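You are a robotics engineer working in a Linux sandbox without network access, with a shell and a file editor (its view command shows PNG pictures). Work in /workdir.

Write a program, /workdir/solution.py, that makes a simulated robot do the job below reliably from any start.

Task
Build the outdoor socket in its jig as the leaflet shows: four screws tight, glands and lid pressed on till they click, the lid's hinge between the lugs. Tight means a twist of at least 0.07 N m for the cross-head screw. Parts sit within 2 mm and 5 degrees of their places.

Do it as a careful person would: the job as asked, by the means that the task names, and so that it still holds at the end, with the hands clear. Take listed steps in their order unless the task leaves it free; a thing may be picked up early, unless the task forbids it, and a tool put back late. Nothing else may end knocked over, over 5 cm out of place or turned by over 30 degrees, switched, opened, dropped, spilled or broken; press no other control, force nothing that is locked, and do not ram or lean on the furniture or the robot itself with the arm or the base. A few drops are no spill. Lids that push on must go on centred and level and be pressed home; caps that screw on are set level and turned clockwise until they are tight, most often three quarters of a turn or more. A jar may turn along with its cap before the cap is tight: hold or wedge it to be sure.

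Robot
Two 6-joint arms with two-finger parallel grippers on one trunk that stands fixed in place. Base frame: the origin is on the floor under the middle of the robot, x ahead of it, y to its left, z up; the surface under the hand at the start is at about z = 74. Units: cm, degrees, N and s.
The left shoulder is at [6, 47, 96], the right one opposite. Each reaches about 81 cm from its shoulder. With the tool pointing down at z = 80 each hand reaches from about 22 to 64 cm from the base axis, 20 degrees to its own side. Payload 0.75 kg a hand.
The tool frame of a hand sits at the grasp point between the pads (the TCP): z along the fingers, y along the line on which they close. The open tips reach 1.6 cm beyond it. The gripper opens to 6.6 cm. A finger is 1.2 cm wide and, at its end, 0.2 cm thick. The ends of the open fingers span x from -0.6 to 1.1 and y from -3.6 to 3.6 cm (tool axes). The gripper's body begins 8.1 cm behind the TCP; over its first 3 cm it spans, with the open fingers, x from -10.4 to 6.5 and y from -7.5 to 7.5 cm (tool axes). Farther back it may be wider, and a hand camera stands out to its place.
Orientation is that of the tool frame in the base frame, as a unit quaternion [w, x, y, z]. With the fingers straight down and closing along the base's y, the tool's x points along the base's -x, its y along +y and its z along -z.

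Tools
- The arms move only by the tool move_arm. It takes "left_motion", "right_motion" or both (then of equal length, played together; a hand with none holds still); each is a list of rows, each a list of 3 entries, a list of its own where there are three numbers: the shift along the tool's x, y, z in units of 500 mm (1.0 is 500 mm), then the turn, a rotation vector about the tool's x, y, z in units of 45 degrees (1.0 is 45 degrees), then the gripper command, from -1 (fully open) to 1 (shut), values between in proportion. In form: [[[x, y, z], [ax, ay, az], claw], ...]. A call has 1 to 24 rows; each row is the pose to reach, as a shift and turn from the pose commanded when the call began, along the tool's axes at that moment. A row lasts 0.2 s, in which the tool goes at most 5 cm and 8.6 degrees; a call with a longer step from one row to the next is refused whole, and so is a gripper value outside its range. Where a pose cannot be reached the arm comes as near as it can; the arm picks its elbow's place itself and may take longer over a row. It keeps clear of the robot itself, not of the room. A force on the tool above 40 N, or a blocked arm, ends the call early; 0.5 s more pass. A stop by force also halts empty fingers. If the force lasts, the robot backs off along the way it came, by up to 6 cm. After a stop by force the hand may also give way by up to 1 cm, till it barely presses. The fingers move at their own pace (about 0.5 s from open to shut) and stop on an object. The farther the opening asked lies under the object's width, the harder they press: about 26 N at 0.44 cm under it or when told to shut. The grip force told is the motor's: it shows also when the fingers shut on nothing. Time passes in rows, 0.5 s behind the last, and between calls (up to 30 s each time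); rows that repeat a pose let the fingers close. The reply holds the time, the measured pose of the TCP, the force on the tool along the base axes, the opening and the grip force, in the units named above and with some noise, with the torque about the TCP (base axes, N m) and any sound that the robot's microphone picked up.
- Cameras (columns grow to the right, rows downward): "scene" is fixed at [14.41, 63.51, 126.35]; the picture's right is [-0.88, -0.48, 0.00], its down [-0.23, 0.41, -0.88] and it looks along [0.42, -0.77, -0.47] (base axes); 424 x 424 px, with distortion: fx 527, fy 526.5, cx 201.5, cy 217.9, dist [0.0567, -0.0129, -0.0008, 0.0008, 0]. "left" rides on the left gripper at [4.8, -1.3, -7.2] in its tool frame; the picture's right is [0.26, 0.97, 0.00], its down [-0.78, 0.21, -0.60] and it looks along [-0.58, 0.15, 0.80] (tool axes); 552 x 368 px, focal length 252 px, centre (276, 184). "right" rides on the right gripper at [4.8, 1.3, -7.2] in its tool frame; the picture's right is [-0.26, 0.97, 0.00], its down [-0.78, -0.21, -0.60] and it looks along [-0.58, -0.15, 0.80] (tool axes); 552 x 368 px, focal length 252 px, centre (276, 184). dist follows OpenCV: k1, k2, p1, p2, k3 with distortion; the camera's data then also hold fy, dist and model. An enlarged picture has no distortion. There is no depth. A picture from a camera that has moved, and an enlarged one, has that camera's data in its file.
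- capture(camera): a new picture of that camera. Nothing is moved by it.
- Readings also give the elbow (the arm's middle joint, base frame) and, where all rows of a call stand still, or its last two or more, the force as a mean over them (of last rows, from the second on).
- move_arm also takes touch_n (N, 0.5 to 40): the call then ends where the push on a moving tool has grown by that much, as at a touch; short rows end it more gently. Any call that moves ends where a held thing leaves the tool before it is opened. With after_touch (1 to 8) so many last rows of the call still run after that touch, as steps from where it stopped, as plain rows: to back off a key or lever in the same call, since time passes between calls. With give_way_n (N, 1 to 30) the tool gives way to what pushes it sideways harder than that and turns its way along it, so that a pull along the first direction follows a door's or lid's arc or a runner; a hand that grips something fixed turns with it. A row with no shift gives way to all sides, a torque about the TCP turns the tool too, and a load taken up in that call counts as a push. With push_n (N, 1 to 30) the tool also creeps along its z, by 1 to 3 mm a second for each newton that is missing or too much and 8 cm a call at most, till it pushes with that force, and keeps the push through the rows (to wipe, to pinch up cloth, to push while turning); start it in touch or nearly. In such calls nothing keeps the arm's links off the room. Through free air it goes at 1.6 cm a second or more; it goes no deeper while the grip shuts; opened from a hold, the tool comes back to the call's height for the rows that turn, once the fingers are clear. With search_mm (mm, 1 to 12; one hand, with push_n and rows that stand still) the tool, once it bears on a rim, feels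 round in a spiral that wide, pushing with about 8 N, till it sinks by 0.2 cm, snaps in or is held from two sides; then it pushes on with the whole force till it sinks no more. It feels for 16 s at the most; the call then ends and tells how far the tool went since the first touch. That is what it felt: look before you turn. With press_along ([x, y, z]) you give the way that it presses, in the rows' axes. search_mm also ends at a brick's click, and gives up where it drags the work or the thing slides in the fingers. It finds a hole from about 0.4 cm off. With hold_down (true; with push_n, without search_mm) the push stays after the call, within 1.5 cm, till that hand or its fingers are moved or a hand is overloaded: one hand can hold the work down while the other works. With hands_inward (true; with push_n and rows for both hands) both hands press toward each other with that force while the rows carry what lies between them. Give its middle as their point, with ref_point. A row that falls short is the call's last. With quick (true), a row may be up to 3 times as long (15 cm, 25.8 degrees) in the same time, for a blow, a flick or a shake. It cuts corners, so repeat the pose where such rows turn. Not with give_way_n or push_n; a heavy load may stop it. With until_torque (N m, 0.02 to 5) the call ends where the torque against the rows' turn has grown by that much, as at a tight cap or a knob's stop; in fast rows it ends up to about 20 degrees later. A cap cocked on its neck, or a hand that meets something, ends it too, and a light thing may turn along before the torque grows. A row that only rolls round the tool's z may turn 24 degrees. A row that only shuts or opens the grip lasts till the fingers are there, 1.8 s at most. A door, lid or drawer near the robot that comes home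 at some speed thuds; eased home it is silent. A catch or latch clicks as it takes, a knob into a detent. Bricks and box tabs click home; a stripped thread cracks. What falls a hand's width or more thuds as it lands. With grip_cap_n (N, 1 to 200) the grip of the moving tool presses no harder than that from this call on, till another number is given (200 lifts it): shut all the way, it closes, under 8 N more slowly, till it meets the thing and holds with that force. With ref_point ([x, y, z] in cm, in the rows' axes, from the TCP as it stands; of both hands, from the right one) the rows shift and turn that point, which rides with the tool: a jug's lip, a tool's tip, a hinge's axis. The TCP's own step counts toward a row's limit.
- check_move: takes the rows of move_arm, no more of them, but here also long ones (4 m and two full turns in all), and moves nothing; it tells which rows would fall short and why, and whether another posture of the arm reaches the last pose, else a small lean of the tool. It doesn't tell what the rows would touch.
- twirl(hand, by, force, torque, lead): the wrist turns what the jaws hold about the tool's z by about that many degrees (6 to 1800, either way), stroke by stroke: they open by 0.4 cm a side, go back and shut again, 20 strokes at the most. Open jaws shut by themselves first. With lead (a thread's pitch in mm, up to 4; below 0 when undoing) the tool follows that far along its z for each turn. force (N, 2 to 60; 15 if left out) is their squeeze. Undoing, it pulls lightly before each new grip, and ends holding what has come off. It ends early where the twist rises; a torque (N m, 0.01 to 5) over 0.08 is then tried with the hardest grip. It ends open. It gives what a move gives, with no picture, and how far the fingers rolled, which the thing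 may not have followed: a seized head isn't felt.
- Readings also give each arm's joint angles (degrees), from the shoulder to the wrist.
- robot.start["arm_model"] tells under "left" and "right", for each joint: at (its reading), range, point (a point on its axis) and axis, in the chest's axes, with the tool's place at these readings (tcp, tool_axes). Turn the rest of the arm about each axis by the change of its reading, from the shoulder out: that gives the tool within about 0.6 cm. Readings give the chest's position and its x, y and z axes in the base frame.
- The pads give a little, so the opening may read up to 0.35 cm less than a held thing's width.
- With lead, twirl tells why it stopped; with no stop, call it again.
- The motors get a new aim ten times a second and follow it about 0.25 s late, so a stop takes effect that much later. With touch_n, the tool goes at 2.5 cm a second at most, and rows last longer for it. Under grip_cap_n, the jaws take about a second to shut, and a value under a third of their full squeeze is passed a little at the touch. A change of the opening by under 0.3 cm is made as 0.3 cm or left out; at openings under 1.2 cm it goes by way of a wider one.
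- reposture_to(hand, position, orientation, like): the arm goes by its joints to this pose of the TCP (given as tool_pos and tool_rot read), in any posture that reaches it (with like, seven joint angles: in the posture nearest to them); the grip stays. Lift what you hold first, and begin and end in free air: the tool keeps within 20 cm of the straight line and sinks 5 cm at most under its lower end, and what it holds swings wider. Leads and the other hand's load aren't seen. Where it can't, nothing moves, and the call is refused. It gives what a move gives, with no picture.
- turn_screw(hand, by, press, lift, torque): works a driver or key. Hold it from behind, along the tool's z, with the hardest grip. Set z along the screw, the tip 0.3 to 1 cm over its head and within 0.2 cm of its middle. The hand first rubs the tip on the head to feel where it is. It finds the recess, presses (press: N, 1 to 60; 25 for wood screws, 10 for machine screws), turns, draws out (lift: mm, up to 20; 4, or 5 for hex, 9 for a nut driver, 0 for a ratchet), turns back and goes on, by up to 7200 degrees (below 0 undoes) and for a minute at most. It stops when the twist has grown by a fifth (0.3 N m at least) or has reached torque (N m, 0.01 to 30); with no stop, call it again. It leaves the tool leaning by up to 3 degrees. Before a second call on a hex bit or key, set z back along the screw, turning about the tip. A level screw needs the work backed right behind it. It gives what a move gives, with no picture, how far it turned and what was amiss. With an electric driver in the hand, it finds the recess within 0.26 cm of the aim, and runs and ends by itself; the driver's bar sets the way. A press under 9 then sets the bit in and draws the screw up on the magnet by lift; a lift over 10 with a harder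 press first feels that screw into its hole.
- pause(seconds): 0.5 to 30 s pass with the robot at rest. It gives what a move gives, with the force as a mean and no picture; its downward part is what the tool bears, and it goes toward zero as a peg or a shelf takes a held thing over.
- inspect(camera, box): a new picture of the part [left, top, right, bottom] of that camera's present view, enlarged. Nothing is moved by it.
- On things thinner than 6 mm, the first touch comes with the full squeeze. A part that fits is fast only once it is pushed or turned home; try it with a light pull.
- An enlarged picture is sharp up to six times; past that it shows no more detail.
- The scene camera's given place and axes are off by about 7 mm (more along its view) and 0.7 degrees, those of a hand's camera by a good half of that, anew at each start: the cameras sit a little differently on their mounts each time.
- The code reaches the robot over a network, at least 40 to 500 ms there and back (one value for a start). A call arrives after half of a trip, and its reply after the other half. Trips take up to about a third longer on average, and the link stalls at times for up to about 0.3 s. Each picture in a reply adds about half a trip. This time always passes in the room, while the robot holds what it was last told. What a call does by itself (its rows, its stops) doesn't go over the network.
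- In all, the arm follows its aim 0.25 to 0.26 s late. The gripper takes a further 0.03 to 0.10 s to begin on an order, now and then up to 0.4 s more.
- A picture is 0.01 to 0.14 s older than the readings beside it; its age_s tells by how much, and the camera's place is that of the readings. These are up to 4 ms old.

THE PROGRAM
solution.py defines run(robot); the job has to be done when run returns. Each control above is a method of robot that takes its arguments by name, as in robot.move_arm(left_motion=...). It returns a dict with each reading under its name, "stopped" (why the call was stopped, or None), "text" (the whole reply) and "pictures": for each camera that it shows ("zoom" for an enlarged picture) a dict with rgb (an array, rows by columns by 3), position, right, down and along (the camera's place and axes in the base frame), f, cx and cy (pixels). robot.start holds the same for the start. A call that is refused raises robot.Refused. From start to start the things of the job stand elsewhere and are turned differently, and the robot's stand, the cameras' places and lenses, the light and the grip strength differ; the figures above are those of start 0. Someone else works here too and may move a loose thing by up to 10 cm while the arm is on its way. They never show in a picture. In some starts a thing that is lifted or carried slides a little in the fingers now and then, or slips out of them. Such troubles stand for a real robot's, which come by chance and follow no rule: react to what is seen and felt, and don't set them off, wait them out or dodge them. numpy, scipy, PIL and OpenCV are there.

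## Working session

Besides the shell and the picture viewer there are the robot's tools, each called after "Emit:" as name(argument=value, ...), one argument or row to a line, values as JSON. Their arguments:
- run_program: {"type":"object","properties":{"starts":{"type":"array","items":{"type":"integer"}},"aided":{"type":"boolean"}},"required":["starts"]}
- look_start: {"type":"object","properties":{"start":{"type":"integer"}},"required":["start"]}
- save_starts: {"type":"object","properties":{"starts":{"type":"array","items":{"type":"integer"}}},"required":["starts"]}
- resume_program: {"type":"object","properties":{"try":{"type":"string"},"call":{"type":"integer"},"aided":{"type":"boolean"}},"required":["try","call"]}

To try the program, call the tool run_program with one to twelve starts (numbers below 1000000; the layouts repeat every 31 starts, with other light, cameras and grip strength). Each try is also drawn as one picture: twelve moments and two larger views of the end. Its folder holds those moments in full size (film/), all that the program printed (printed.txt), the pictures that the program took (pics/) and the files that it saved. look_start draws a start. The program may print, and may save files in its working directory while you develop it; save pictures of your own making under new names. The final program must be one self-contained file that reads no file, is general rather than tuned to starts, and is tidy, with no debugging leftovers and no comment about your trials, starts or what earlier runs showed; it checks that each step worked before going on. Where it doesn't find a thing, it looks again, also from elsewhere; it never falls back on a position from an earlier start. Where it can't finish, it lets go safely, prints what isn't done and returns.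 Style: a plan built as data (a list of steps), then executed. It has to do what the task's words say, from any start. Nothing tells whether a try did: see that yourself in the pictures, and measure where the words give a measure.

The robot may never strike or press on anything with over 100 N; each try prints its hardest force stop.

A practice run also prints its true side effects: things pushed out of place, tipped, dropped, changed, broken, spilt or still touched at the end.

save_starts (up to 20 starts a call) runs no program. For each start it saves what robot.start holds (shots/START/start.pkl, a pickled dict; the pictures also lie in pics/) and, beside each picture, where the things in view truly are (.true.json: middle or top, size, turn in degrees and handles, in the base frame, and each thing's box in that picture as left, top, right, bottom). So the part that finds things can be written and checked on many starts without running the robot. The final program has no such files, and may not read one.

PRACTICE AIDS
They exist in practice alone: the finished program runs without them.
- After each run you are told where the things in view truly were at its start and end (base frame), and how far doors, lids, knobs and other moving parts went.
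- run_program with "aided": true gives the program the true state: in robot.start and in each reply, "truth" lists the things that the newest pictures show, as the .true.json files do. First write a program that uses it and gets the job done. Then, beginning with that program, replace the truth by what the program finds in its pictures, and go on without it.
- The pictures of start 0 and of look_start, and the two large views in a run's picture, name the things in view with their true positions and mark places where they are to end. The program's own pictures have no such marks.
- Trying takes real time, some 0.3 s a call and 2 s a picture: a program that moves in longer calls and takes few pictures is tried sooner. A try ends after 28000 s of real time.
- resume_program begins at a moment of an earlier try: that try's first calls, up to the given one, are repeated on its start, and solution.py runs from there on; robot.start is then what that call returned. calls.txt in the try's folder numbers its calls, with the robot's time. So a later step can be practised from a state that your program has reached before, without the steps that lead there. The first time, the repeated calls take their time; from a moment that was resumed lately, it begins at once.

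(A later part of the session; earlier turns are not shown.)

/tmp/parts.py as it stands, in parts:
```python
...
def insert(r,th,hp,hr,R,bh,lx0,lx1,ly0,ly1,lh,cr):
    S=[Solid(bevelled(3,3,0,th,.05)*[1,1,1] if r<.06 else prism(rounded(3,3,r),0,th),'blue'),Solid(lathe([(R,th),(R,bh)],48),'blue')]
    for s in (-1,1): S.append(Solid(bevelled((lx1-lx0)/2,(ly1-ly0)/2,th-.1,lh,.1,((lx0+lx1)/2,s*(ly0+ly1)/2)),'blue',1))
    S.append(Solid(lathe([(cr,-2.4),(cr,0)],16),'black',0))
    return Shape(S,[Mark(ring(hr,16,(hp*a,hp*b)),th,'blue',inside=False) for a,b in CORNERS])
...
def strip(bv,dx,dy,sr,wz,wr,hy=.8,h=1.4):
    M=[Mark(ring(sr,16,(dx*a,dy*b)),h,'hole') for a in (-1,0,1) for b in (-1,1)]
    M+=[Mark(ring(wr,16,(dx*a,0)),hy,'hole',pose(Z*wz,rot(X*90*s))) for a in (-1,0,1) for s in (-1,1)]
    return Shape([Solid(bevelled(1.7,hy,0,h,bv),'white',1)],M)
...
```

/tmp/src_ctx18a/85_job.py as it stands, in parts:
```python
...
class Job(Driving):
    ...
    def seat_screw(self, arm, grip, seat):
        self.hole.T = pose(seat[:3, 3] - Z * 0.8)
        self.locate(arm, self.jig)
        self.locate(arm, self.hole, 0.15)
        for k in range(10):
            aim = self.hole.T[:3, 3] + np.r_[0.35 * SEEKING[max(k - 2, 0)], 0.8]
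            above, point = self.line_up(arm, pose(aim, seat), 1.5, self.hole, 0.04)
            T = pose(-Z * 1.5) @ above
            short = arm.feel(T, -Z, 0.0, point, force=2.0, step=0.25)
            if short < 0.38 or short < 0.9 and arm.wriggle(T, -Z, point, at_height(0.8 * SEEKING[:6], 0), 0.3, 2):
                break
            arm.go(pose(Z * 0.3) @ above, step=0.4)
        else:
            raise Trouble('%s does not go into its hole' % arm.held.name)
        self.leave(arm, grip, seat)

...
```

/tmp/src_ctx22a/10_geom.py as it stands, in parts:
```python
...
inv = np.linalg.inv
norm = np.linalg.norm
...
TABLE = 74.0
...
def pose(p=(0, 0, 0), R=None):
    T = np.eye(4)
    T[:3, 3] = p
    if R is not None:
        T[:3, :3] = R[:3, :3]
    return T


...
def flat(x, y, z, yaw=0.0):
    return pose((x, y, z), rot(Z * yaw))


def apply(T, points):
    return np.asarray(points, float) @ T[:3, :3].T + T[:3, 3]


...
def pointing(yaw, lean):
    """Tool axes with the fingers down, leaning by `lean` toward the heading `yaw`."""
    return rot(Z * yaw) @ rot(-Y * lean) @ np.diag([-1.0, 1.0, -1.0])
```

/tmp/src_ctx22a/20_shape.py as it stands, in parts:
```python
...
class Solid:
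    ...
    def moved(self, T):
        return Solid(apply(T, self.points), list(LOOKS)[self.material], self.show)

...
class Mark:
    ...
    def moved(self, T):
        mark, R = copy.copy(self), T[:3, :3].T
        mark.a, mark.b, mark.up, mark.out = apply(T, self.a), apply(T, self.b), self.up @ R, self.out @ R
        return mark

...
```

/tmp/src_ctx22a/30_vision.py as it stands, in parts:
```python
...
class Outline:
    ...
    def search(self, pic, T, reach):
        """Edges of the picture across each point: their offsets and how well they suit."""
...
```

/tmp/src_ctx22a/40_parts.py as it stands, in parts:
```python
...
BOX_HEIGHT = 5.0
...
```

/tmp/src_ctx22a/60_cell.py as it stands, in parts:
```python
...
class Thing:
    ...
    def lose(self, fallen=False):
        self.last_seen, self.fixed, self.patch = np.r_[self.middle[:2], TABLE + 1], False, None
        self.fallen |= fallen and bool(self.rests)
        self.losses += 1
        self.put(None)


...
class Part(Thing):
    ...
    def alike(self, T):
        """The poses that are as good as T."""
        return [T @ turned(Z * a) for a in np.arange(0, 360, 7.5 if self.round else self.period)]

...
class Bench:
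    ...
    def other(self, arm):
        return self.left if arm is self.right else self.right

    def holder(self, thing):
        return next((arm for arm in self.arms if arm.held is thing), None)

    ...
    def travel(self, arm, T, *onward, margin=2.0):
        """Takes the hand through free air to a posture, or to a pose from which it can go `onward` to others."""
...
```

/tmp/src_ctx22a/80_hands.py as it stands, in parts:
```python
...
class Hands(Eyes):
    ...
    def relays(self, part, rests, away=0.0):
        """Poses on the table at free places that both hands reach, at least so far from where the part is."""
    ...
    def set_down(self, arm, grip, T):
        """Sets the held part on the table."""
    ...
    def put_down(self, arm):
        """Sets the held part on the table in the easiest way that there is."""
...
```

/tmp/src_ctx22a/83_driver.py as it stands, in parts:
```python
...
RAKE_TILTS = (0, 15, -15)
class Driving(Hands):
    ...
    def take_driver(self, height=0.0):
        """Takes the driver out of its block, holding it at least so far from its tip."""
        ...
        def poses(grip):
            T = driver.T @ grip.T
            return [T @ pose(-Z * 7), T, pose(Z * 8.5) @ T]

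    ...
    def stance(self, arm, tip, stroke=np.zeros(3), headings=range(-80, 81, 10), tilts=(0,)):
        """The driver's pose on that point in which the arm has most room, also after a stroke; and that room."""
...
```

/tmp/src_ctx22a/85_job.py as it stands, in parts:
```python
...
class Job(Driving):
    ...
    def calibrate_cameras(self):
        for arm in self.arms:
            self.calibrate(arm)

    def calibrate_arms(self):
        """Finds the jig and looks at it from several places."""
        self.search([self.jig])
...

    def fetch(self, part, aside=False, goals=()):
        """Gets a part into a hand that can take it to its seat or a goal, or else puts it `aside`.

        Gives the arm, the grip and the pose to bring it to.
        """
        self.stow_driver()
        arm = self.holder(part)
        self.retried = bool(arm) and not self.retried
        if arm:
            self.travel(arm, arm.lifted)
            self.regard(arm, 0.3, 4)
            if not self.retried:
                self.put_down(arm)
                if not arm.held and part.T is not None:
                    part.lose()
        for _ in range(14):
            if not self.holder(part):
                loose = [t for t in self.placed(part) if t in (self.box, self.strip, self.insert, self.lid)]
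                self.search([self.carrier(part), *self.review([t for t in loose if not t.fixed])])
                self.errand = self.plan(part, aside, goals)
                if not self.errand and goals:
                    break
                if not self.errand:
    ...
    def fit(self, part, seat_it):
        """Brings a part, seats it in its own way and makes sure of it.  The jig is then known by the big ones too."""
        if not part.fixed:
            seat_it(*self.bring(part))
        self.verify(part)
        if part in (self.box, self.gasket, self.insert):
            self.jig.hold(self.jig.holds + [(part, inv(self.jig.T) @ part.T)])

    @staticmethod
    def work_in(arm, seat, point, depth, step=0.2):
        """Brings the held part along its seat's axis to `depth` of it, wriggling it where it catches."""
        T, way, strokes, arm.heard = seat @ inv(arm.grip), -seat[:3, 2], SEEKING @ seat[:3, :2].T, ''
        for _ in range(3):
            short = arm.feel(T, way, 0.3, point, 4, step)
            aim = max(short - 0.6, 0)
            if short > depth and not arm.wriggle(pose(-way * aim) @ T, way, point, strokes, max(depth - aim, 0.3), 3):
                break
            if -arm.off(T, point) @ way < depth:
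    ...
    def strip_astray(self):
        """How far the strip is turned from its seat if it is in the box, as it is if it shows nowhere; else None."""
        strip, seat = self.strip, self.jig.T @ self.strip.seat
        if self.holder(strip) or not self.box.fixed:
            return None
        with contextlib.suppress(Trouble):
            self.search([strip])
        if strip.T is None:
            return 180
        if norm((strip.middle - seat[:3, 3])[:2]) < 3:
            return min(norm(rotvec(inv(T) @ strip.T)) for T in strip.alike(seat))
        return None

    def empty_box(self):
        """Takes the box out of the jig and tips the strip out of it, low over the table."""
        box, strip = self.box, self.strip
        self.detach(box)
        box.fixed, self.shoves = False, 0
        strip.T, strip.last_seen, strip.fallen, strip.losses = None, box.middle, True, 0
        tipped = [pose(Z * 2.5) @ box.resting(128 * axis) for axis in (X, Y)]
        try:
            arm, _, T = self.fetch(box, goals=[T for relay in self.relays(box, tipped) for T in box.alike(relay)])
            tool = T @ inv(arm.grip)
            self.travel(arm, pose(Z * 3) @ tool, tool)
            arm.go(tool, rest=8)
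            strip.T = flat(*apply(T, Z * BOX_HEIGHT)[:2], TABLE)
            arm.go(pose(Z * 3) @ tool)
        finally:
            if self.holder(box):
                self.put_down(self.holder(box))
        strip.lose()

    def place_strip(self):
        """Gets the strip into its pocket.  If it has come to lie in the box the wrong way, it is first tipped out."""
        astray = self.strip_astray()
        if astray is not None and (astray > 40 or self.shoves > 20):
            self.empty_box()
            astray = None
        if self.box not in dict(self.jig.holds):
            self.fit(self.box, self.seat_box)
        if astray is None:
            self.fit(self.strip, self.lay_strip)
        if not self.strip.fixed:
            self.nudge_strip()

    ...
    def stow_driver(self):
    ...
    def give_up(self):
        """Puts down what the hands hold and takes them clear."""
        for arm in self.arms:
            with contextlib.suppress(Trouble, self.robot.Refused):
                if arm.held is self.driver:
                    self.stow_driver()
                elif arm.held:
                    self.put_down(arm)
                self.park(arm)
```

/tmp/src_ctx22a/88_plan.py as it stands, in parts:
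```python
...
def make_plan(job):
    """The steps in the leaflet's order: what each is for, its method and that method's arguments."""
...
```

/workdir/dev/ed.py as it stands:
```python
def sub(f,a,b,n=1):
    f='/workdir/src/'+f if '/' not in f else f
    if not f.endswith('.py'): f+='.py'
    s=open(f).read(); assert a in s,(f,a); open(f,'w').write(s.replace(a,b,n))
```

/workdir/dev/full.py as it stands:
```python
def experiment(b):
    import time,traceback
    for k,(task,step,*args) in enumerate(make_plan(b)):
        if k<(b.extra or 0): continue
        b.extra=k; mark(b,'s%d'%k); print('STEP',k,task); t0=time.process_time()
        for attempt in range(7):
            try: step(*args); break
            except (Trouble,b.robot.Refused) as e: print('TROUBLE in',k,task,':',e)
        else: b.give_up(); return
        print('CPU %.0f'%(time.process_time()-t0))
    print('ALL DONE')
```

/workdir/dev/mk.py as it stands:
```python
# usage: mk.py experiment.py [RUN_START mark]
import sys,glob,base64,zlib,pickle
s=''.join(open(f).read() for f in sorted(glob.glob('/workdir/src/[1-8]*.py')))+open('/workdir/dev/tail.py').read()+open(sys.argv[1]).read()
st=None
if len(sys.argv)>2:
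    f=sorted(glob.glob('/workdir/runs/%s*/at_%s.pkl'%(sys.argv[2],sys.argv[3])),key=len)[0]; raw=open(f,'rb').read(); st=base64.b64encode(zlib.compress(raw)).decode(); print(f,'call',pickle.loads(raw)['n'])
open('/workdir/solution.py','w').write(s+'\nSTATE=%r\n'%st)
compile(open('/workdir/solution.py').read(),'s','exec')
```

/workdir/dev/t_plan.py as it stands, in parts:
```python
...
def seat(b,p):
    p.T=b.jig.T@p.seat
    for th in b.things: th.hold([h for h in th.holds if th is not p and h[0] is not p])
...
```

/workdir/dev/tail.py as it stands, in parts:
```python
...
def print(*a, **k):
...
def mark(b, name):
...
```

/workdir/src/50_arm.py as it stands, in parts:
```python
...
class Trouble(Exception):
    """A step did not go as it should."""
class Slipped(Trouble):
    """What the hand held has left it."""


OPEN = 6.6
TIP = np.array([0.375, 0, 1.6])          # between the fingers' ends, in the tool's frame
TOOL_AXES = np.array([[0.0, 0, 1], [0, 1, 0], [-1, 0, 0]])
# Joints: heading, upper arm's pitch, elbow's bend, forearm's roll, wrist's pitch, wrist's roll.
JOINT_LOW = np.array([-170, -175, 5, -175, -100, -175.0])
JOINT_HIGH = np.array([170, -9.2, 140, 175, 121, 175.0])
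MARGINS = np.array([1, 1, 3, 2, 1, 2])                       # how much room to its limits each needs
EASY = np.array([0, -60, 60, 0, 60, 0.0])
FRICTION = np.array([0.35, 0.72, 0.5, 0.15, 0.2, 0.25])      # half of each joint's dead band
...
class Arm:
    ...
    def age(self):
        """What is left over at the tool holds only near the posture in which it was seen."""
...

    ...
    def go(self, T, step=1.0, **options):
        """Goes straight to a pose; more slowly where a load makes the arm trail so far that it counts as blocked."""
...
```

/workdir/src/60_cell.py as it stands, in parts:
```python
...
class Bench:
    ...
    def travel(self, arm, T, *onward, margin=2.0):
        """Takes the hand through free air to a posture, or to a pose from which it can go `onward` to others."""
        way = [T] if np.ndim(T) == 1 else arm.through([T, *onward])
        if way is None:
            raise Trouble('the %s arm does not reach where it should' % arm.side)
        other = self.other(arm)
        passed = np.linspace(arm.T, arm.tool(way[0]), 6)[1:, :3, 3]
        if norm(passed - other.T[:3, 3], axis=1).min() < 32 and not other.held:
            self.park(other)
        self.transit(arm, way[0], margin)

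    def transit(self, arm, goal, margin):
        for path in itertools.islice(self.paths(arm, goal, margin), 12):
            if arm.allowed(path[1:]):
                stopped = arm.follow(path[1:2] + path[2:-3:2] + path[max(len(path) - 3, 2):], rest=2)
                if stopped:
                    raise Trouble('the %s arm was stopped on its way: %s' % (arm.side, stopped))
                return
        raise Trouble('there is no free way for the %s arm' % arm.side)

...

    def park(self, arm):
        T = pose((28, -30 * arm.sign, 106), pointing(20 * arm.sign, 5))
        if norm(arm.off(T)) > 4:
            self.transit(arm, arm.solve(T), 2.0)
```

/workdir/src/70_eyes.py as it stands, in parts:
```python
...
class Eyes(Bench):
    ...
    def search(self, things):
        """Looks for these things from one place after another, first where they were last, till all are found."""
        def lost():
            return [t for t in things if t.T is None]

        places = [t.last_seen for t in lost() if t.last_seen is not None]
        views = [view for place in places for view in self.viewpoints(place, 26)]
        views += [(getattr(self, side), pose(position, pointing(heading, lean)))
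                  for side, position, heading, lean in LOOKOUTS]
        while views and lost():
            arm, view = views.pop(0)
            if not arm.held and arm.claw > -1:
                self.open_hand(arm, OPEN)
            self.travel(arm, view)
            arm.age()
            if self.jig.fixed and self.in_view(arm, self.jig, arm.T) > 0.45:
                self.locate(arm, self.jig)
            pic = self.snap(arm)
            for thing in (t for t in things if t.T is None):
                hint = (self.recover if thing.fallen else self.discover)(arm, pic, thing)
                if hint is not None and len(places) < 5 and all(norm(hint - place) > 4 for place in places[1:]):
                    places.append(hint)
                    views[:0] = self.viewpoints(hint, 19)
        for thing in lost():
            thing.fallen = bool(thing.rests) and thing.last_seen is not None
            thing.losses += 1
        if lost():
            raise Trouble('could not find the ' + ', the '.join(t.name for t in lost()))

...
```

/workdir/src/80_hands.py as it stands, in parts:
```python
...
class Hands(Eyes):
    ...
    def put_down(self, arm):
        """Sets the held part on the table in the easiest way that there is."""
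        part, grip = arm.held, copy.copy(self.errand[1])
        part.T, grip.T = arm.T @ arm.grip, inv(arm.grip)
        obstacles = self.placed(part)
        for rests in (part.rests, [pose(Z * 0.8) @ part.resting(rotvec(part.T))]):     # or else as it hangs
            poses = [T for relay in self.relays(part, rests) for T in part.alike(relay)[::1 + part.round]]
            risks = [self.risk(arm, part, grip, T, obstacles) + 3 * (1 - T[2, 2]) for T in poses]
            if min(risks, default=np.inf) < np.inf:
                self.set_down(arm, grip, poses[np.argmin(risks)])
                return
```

```bash
cd /workdir && export OMP_NUM_THREADS=1 OPENBLAS_NUM_THREADS=1 && python3 - <<'E'
import sys
sys.path.insert(0,'dev')
from ed import sub
sub('50_arm','''    """What the hand held has left it."""

''','''    """What the hand held has left it."""


class NoWay(Trouble):
    """An arm cannot get to a place; it has not moved."""


class Missing(Trouble):
    """A thing shows nowhere."""

''')
sub('60_cell',"raise Trouble('the %s arm does not reach where it should' % arm.side)","raise NoWay('the %s arm does not reach where it should' % arm.side)")
sub('60_cell',"raise Trouble('there is no free way for the %s arm' % arm.side)","raise NoWay('there is no free way for the %s arm' % arm.side)")
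sub('60_cell',".min() < 32 and not other.held:",".min() < 32:")
sub('60_cell','''    def park(self, arm):
        T = pose((28, -30 * arm.sign, 106), pointing(20 * arm.sign, 5))
        if norm''','''    def parking(self, arm):
        return pose((28, -30 * arm.sign, 106), pointing(20 * arm.sign, 5))

    def park(self, arm):
        """Takes a hand out of the other's way."""
        T = self.parking(arm)
        if norm''')
sub('83_driver','''    @staticmethod
    def behind(part, way):''','''    def parking(self, arm):
        if arm.held is not self.driver:
            return super().parking(arm)
        return self.stance(arm, (52, -42 * arm.sign, 95))[0] @ inv(arm.grip)

    @staticmethod
    def behind(part, way):''')
sub('70_eyes','''            self.travel(arm, view)
            arm.age()
''','''            try:
                self.travel(arm, view)
            except NoWay:
                continue
            arm.age()
''')
sub('70_eyes',"raise Trouble('could not find the '","raise Missing('could not find the '")
sub('85_job','''        with contextlib.suppress(Trouble):
            self.search([strip])
        if strip.T is None:
            return 180
''','''        try:
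            self.search([strip])
        except Missing:
            if norm((strip.last_seen - seat[:3, 3])[:2]) > 12:
                raise
            return 180
''')
sub('85_job','''"""How far the strip is turned from its seat if it is in the box, as it is if it shows nowhere; else None."""''','''"""How far the strip is turned from its seat if it is in the box, as it is if it vanished there; else None."""''')
sub('85_job','''        try:
            arm, _, T = self.fetch(box, goals=[T for relay in self.relays(box, tipped) for T in box.alike(relay)])
            tool = T @ inv(arm.grip)
            self.travel(arm, pose(Z * 3) @ tool, tool)
            arm.go(tool, rest=8)
            strip.T = flat(*apply(T, Z * BOX_HEIGHT)[:2], TABLE)
            arm.go(pose(Z * 3) @ tool)
        finally:
            if self.holder(box):
                self.put_down(self.holder(box))
        strip.lose()
''','''        arm, _, T = self.fetch(box, goals=[T for relay in self.relays(box, tipped) for T in box.alike(relay)])
        tool = T @ inv(arm.grip)
        self.travel(arm, pose(Z * 3) @ tool, tool)
        arm.go(tool, rest=8)
        strip.last_seen = np.r_[apply(T, Z * BOX_HEIGHT)[:2], TABLE + 1]
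        arm.go(pose(Z * 3) @ tool)
        self.put_down(arm)
''')
sub('85_job','''        astray = self.strip_astray()
''','''        if self.holder(self.box):
            self.put_down(self.holder(self.box))
        astray = self.strip_astray()
''')
sub('85_job','''        self.stow_driver()
        arm = self.holder(part)
        self.retried''','''        for arm in self.arms:
            if arm.held not in (None, part):
                self.put_away(arm)
        arm = self.holder(part)
        self.retried''')
sub('85_job','''                if not arm.held and part.T is not None:
''','''                if part.T is not None:
''')
sub('85_job','''    def fetch(self, part, aside=False, goals=()):''','''    def put_away(self, arm):
        if arm.held is self.driver:
            self.stow_driver()
        elif arm.held:
            self.put_down(arm)

    def fetch(self, part, aside=False, goals=()):''')
sub('85_job','''            if arm.held not in (None, part):
''','''            if arm.held is not part:
''')
sub('85_job','''                if arm.held is self.driver:
                    self.stow_driver()
                elif arm.held:
                    self.put_down(arm)
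                self.park(arm)''','''                self.put_away(arm)
                self.park(arm)''')
sub('80_hands','''                self.set_down(arm, grip, poses[np.argmin(risks)])
                return
''','''                self.set_down(arm, grip, poses[np.argmin(risks)])
                return
        raise Trouble('there is no place to put the %s down' % part.name)
''')
sub('90_run','range(7)','range(10)')
sub('/workdir/dev/full.py','range(7)','range(10)')
E
sed -n '/def strip_astray/,/def nudge_strip/p' src/85_job.py
```

```text
    def strip_astray(self):
        """How far the strip is turned from its seat if it is in the box, as it is if it vanished there; else None."""
        strip, seat = self.strip, self.jig.T @ self.strip.seat
        if self.holder(strip) or not self.box.fixed:
            return None
        try:
            self.search([strip])
        except Missing:
            if norm((strip.last_seen - seat[:3, 3])[:2]) > 12:
                raise
            return 180
        if norm((strip.middle - seat[:3, 3])[:2]) < 3:
            return min(norm(rotvec(inv(T) @ strip.T)) for T in strip.alike(seat))
        return None

    def empty_box(self):
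        """Takes the box out of the jig and tips the strip out of it, low over the table."""
        box, strip = self.box, self.strip
        self.detach(box)
        box.fixed, self.shoves = False, 0
        strip.T, strip.last_seen, strip.fallen, strip.losses = None, box.middle, True, 0
        tipped = [pose(Z * 2.5) @ box.resting(128 * axis) for axis in (X, Y)]
        arm, _, T = self.fetch(box, goals=[T for relay in self.relays(box, tipped) for T in box.alike(relay)])
        tool = T @ inv(arm.grip)
        self.travel(arm, pose(Z * 3) @ tool, tool)
        arm.go(tool, rest=8)
        strip.last_seen = np.r_[apply(T, Z * BOX_HEIGHT)[:2], TABLE + 1]
        arm.go(pose(Z * 3) @ tool)
        self.put_down(arm)

    def place_strip(self):
        """Gets the strip into its pocket.  If it has come to lie in the box the wrong way, it is first tipped out."""
        if self.holder(self.box):
            self.put_down(self.holder(self.box))
        astray = self.strip_astray()
        if astray is not None and (astray > 40 or self.shoves > 20):
            self.empty_box()
            astray = None
        if self.box not in dict(self.jig.holds):
            self.fit(self.box, self.seat_box)
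        if astray is None:
            self.fit(self.strip, self.lay_strip)
        if not self.strip.fixed:
            self.nudge_strip()

    def nudge_strip(self):
```

```bash
cd /workdir && export OMP_NUM_THREADS=1 OPENBLAS_NUM_THREADS=1 && python3 - <<'E'
import sys
sys.path.insert(0,'dev')
from ed import sub
sub('85_job','''        strip.last_seen = np.r_[apply(T, Z * BOX_HEIGHT)[:2], TABLE + 1]
        arm.go(pose(Z * 3) @ tool)
        self.put_down(arm)
''','''        strip.T = flat(*apply(T, Z * BOX_HEIGHT)[:2], TABLE)
        arm.go(pose(Z * 3) @ tool)
        self.put_down(arm)
        strip.lose()
''')
E
cat > /tmp/e.py <<'E'
def experiment(b):
    # park with the driver in the hand, then let the left arm look at the jig
    b.extra=4
    arm=b.take_driver(18)
    T,_=b.stance(arm,np.array([60,3,76.]),tilts=RAKE_TILTS)
    b.travel(arm,pose(Z*6)@T@inv(arm.grip))
    b.strip.lose(fallen=True)
    b.strip.last_seen=np.array([58,8,75.])
    b.search([b.strip]); print('found',b.strip.T[:3,3], b.right.T[:3,3], b.left.T[:3,3])
    for k,(task,step,*args) in enumerate(make_plan(b)):
        if k!=4: continue
        mark(b,'s%d'%k); print('STEP',k,task)
        for attempt in range(10):
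            try: step(*args); break
            except (Trouble,b.robot.Refused) as e: print('TROUBLE in',k,task,':',e)
    print('ALL DONE')
E
python3 dev/mk.py /tmp/e.py 080_start308 s4
```

```text
/workdir/runs/080_start308/at_s4.pkl call 135
```

Emit:
resume_program(
  try="080_start308",
  call=135,
  aided=true,
)

```text
start 308: the program ran to its end; ended at 672 s after 281 calls; force stops 0; side effects: os rack power is still touched; picture: runs/081_start308/film.png
truly, at the start (base frame, cm): large socket box middle [42.3, 18.9, 76.5], turned 1.0 degrees; terminal strip middle [60.9, -3.9, 74.7], turned -3.0 degrees; large gasket middle [54.2, 32.1, 75.4], turned -59.0 degrees; large socket insert middle [35.6, 4.5, 76.2], turned -38.0 degrees; large cable gland middle [41.2, -20.1, 75.5], turned 115.0 degrees; large cable gland middle [44.2, -26.7, 75.5], turned 115.0 degrees; cross-head screw middle [36.6, -20.2, 75.2], turned 115.0 degrees; cross-head screw middle [38.1, -23.5, 75.2], turned 115.0 degrees; cross-head screw middle [39.7, -26.8, 75.2], turned 115.0 degrees; cross-head screw middle [41.2, -30.0, 75.2], turned 115.0 degrees; large socket lid middle [62.0, 17.1, 74.6], turned -56.0 degrees; screw stand middle [40.9, -24.3, 74.6], turned -65.0 degrees; electric cross screwdriver middle [59.7, -25.7, 89.9], turned -70.0 degrees; way bar (green end pushed in: it drives in; red: o middle [59.2, -25.9, 84.8], slid to 0.5 (shut -0.5, open 0.5); gasket rest middle [54.2, 32.1, 74.6], turned -59.0 degrees; spring clip middle [45.4, 43.4, 77.7], turned -90.0 degrees
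truly, at the end (base frame, cm): large socket box middle [50.4, -4.9, 77.9], turned 90.0 degrees; terminal strip middle [50.4, -4.9, 76.4], turned -1.0 degrees; large gasket middle [54.2, 32.1, 75.4], turned -59.0 degrees; large socket insert middle [35.6, 4.5, 76.2], turned -38.0 degrees; large cable gland middle [41.2, -20.1, 75.5], turned 115.0 degrees; large cable gland middle [44.2, -26.7, 75.5], turned 115.0 degrees; large socket lid middle [62.0, 17.1, 74.6], turned -56.0 degrees; electric cross screwdriver middle [49.6, -5.0, 98.2], turned -90.0 degrees; way bar (green end pushed in: it drives in; red: o middle [49.0, -5.0, 93.1], slid to 0.5 (shut -0.5, open 0.5); electric cross screwdriver shaft middle [49.5, -5.0, 87.8], turned to -201.7 degrees (shut 0.0, open 360.0); screw stand middle [40.9, -24.3, 74.6], turned -65.0 degrees; cross screwdriver middle [62.6, -33.5, 84.1], turned -70.0 degrees; tool block middle [61.2, -29.7, 77.5], turned -70.0 degrees; outdoor socket leaflet middle [78.0, 6.8, 87.3], turned -92.0 degrees; spring clip middle [45.4, 43.4, 77.7], turned -90.0 degrees; spring clip middle [45.4, 47.8, 77.7], turned -90.0 degrees
truly, parts that move: way bar (green end pushed in: it drives in; red: o slides from -5 (shut) to 5 (open) mm: 5 at the start, 5 to 5 on the way, 5 at the end; electric cross screwdriver shaft turns from 0 (shut) to 360 (open) degrees: -0 at the start, -202.1 to 3 on the way, -201.7 at the end
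TROUBLE in 4 lay the terminal strip into its pocket : there is no free way for the right arm
ALL DONE
```

```bash
cd /workdir && cat runs/081_start308/dev.txt | grep -v "chi \|feel\|jaws\|MARK\|doubt\|wriggle\|review\|bearing\|settle\|line up" | cut -c1-220 | head -70
```

```text
  [140 p1] r sees electric driver 0.94 n287 reach 2.2 d [ 0.13 -0.21 -0.18] [-0.7 -0.4  0.7]
  [142 p2] r sees electric driver 0.97 n276 reach 0.7 d [ 0.08 -0.03  0.01] [-0.1 -0.4 -0.2]
  [144 p3] r sees electric driver 0.96 n291 reach 0.7 d [0.09 0.06 0.05] [-0.  -0.2  0.1]
  [149 p4] r sees electric driver 0.91 n418 reach 0.6 d [ 0.01  0.06 -0.11] [-0.  -0.1 -0.3]
  [158 p6] l sees terminal strip 0.96 n404 reach 1.6 d [-0.03  0.44  0.08] [-0.3  0.2  9.2]
  [158 p6] l sees terminal strip 0.67 n260 reach 1.6 d [-0.02  0.51  0.18] [ 5.9 -1.4 -2. ]
  [158 p6] l sees terminal strip 0.37 n226 reach 1.6 d [-1.03  0.39  0.02] [ 5.8 -3.7 -1.3]
  [158 p6] l sees terminal strip 0.83 n245 reach 1.6 d [-0.09  0.71  0.42] [-5.7 -0.9  9.9]
found [60.97 -3.55 74.06] [ 50.63 -41.5  113.78] [55.72  9.1  91.4 ]
STEP 4 lay the terminal strip into its pocket
  [161 p7] r sees electric driver 0.93 n414 reach 0.2 d [-0.01  0.03 -0.06] [ 0.1 -0.  -0.7]
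  [162 p8] r sees hole in the tool block 0.93 n76 reach 1.7 d [ 0.23 -0.07 -0.02] [-0.   0.1  0. ]
  [163 p9] r sees electric driver 0.92 n416 reach 0.2 d [-0.   -0.   -0.01] [-0.  0. -0.]
  [164 p10] r sees hole in the tool block 0.93 n75 reach 0.5 d [ 0.03  0.02 -0.04] [0. 0. 0.]
  [166 p11] r sees electric driver 0.89 n416 reach 0.2 d [-0.01  0.    0.01] [ 0.   0.  -0.2]
  [167 p12] r sees hole in the tool block 0.95 n58 reach 0.5 d [-0.01  0.   -0.05] [0. 0. 0.]
[190] plan None
[190] plan None
[190] plan None
[190] plan None
  [194 p13] r sees electric driver 0.92 n253 reach 1.5 d [0.   0.05 0.01] [ 0.2 -0.5 -1.1]
  [196 p14] r sees electric driver 0.93 n279 reach 0.7 d [-0.1  -0.07 -0.06] [-0.2  0.6 -0.5]
  [198 p15] r sees electric driver 0.94 n235 reach 0.7 d [-0.02 -0.03  0.02] [-0.1  0.2 -0.3]
  [204 p16] r sees electric driver 0.85 n436 reach 0.6 d [0.09 0.04 0.01] [ 0.1 -0.2 -0.4]
[204] clearing (array([60.97, -3.55, 74.06]), array([60.97,  9.45, 74.76]))
  [210 p17] r sees electric driver 0.88 n435 reach 0.2 d [0.02 0.01 0.  ] [ 0.  -0.   0.2]
  [211 p18] r sees terminal strip 0.97 n287 reach 1.5 d [-0.26  0.03 -0.04] [ 0.1  0.1 -0.3]
  [217 p19] r sees terminal strip 0.94 n176 reach 2.5 d [ 0.15  0.88 -0.03] [-0.   0.  -2.9]
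  [220 p20] r sees electric driver 0.82 n434 reach 0.2 d [-0.02 -0.01 -0.05] [-0.1  0.2  0. ]
  [221 p21] r sees terminal strip 0.96 n224 reach 1.5 d [0.01 0.   0.06] [ 0.1 -0.2  0.2]
  [227 p22] r sees terminal strip 0.89 n113 reach 2.5 d [ 0.48  0.84 -0.07] [0.2 0.1 2.9]
  [230 p23] r sees electric driver 0.82 n432 reach 0.2 d [-0.    0.    0.03] [ 0.1 -0.  -0.1]
  [231 p24] r sees terminal strip 0.96 n224 reach 1.5 d [0.02 0.01 0.01] [ 0.1 -0.   0.2]
  [237 p25] r sees terminal strip 0.93 n95 reach 2.5 d [ 0.54  0.73 -0.05] [ 0.9 -0.2  2.5]
  [238] CHECK right hand would fall short: row 23 (row 23: joint 6 at its end (1 is at the shoulder); short by 2.2 cm and 254.0 degrees; another posture of the arm reaches the last pose)
  [239] CHECK right hand would fall short: row 23, 24 (row 23: joint 6 at its end (1 is at the shoulder); short by 2.3 cm and 264.0 degrees; another posture of the arm reaches the last pose)
  [240] CHECK right hand would fall short: row 22 (row 22: joint 6 at its end (1 is at the shoulder); short by 2.0 cm and 212.0 degrees; another posture of the arm reaches the last pose)
  [241] CHECK right hand would fall short: row 22 (row 22: joint 6 at its end (1 is at the shoulder); short by 1.9 cm and 228.0 degrees; another posture of the arm reaches the last pose)
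  [242] CHECK right hand would fall short: row 22, 23, 24 (row 22: joint 6 at its end (1 is at the shoulder); short by 2.3 cm and 280.0 degrees; another posture of the arm reaches the last pose)
  [243] CHECK right hand would fall short: row 22 (row 22: joint 6 at its end (1 is at the shoulder); short by 2.3 cm and 240.0 degrees; another posture of the arm reaches the last pose)
  [244] CHECK right hand would fall short: row 21, 22, 23, 24 (row 21: joint 6 at its end (1 is at the shoulder); short by 3.1 cm and 234.0 degrees; another posture of the arm reaches the last pose)
  [245] CHECK right hand would fall short: row 23 (row 23: joint 6 at its end (1 is at the shoulder); short by 2.3 cm and 258.0 degrees; another posture of the arm reaches the last pose)
  [246] CHECK right hand would fall short: row 22 (row 22: joint 6 at its end (1 is at the shoulder); short by 2.0 cm and 221.0 degrees; another posture of the arm reaches the last pose)
  [247] CHECK right hand would fall short: row 20 (row 20: joint 6 at its end (1 is at the shoulder); short by 2.2 cm and 270.0 degrees; another posture of the arm reaches the last pose)
  [248] CHECK right hand would fall short: row 20 (row 20: joint 6 at its end (1 is at the shoulder); short by 2.2 cm and 267.0 degrees; another posture of the arm reaches the last pose)
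  [249] CHECK right hand would fall short: row 21 (row 21: joint 6 at its end (1 is at the shoulder); short by 1.7 cm and 225.0 degrees; another posture of the arm reaches the last pose)
TROUBLE in 4 lay the terminal strip into its pocket : there is no free way for the right arm
  [252 p26] r sees electric driver 0.86 n433 reach 0.2 d [-0.01 -0.02  0.02] [-0.  0.  0.]
  [253 p27] r sees hole in the tool block 0.93 n75 reach 1.7 d [ 0.04  0.02 -0.06] [-0.   0.1  0. ]
  [254 p28] r sees electric driver 0.86 n438 reach 0.2 d [-0.    0.    0.01] [-0.   0.   0.1]
  [255 p29] r sees hole in the tool block 0.95 n74 reach 0.5 d [ 0.04  0.02 -0.05] [0.1 0.2 0.1]
  [260 p30] r sees electric driver 0.83 n439 reach 0.2 d [ 0.  0. -0.] [ 0.  -0.  -0.1]
  [261 p31] r sees hole in the tool block 0.92 n64 reach 0.5 d [-0.01  0.01 -0.05] [-0.  0.  0.]
[284] plan ('terminal strip', (False,), 'left', 36, array([0.  , 0.  , 1.17]), 'F', array([35., -6.]), 135, array([ 0.42, -0.42, -0.81]), False)
  [289 p32] l sees terminal strip 1.00 n334 reach 1.6 d [0.12 0.08 0.15] [-1.2  0.2  0.4]
  [291 p33] l sees terminal strip 0.98 n441 reach 0.7 d [ 0.04 -0.06 -0.01] [-0.5  0.1 -0.1]
  [293 p34] l sees terminal strip 0.98 n442 reach 0.7 d [-0.03  0.01 -0.01] [-0.1  0.1 -0.1]
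  [295 p35] l sees terminal strip 0.99 n443 reach 0.7 d [-0.   -0.01  0.02] [ 0.3 -0.   0.1]
  [302 p36] l sees terminal strip 0.89 n385 reach 0.3 d [ 0.09 -0.02  0.02] [ 0.2 -0.3  0.5]
[302] pick (True, 1.49, array([-0.01, -0.  , -0.06, -0.23,  0.2 ,  0.75]))
  [308 p37] l sees terminal strip 0.88 n385 reach 0.2 d [ 0.   -0.01 -0.02] [-0.1 -0.1 -0.1]
  [322 p38] l sees terminal strip 1.00 n336 reach 1.5 d [-0.03  0.06 -0.05] [-0.   0.4 -0.1]
[323] plan ('terminal strip', (False,), 'right', 12, array([0.  , 0.  , 1.17]), 'n', array([50.28, -4.64]), -180, array([ 0.21,  0.  , -0.98]), True)
  [331 p39] r sees terminal strip 0.98 n344 reach 1.3 d [-0.26 -0.11 -0.03] [ 0.2 -0.5 -0.2]
  [333 p40] r sees terminal strip 0.98 n469 reach 0.4 d [0.03 0.02 0.  ] [-0. -0.  0.]
  [339 p41] r sees terminal strip 0.90 n377 reach 0.3 d [-0.03  0.02 -0.02] [ 0.4  0.  -0. ]
[339] pick (True, 1.49, array([ 0.08,  0.  ,  0.06,  0.1 , -0.37,  0.23]))
  [342 p42] r sees terminal strip 0.92 n373 reach 0.2 d [-0.   -0.01 -0.01] [-0.2 -0.1 -0.1]
  [343 p43] r sees jig 0.82 n1492 reach 0.3 d [-0.06  0.04 -0.03] [ 0.2 -0.  -0.1]
  [350 p44] r sees terminal strip 0.88 n373 reach 0.2 d [ 0.   -0.   -0.01] [-0.2  0.1 -0.1]
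```

```bash
cd /workdir && export OMP_NUM_THREADS=1 OPENBLAS_NUM_THREADS=1 && python3 dev/mk.py dev/full.py && cp -r src /tmp/src_ctx22b
```

```text
(no output)
```

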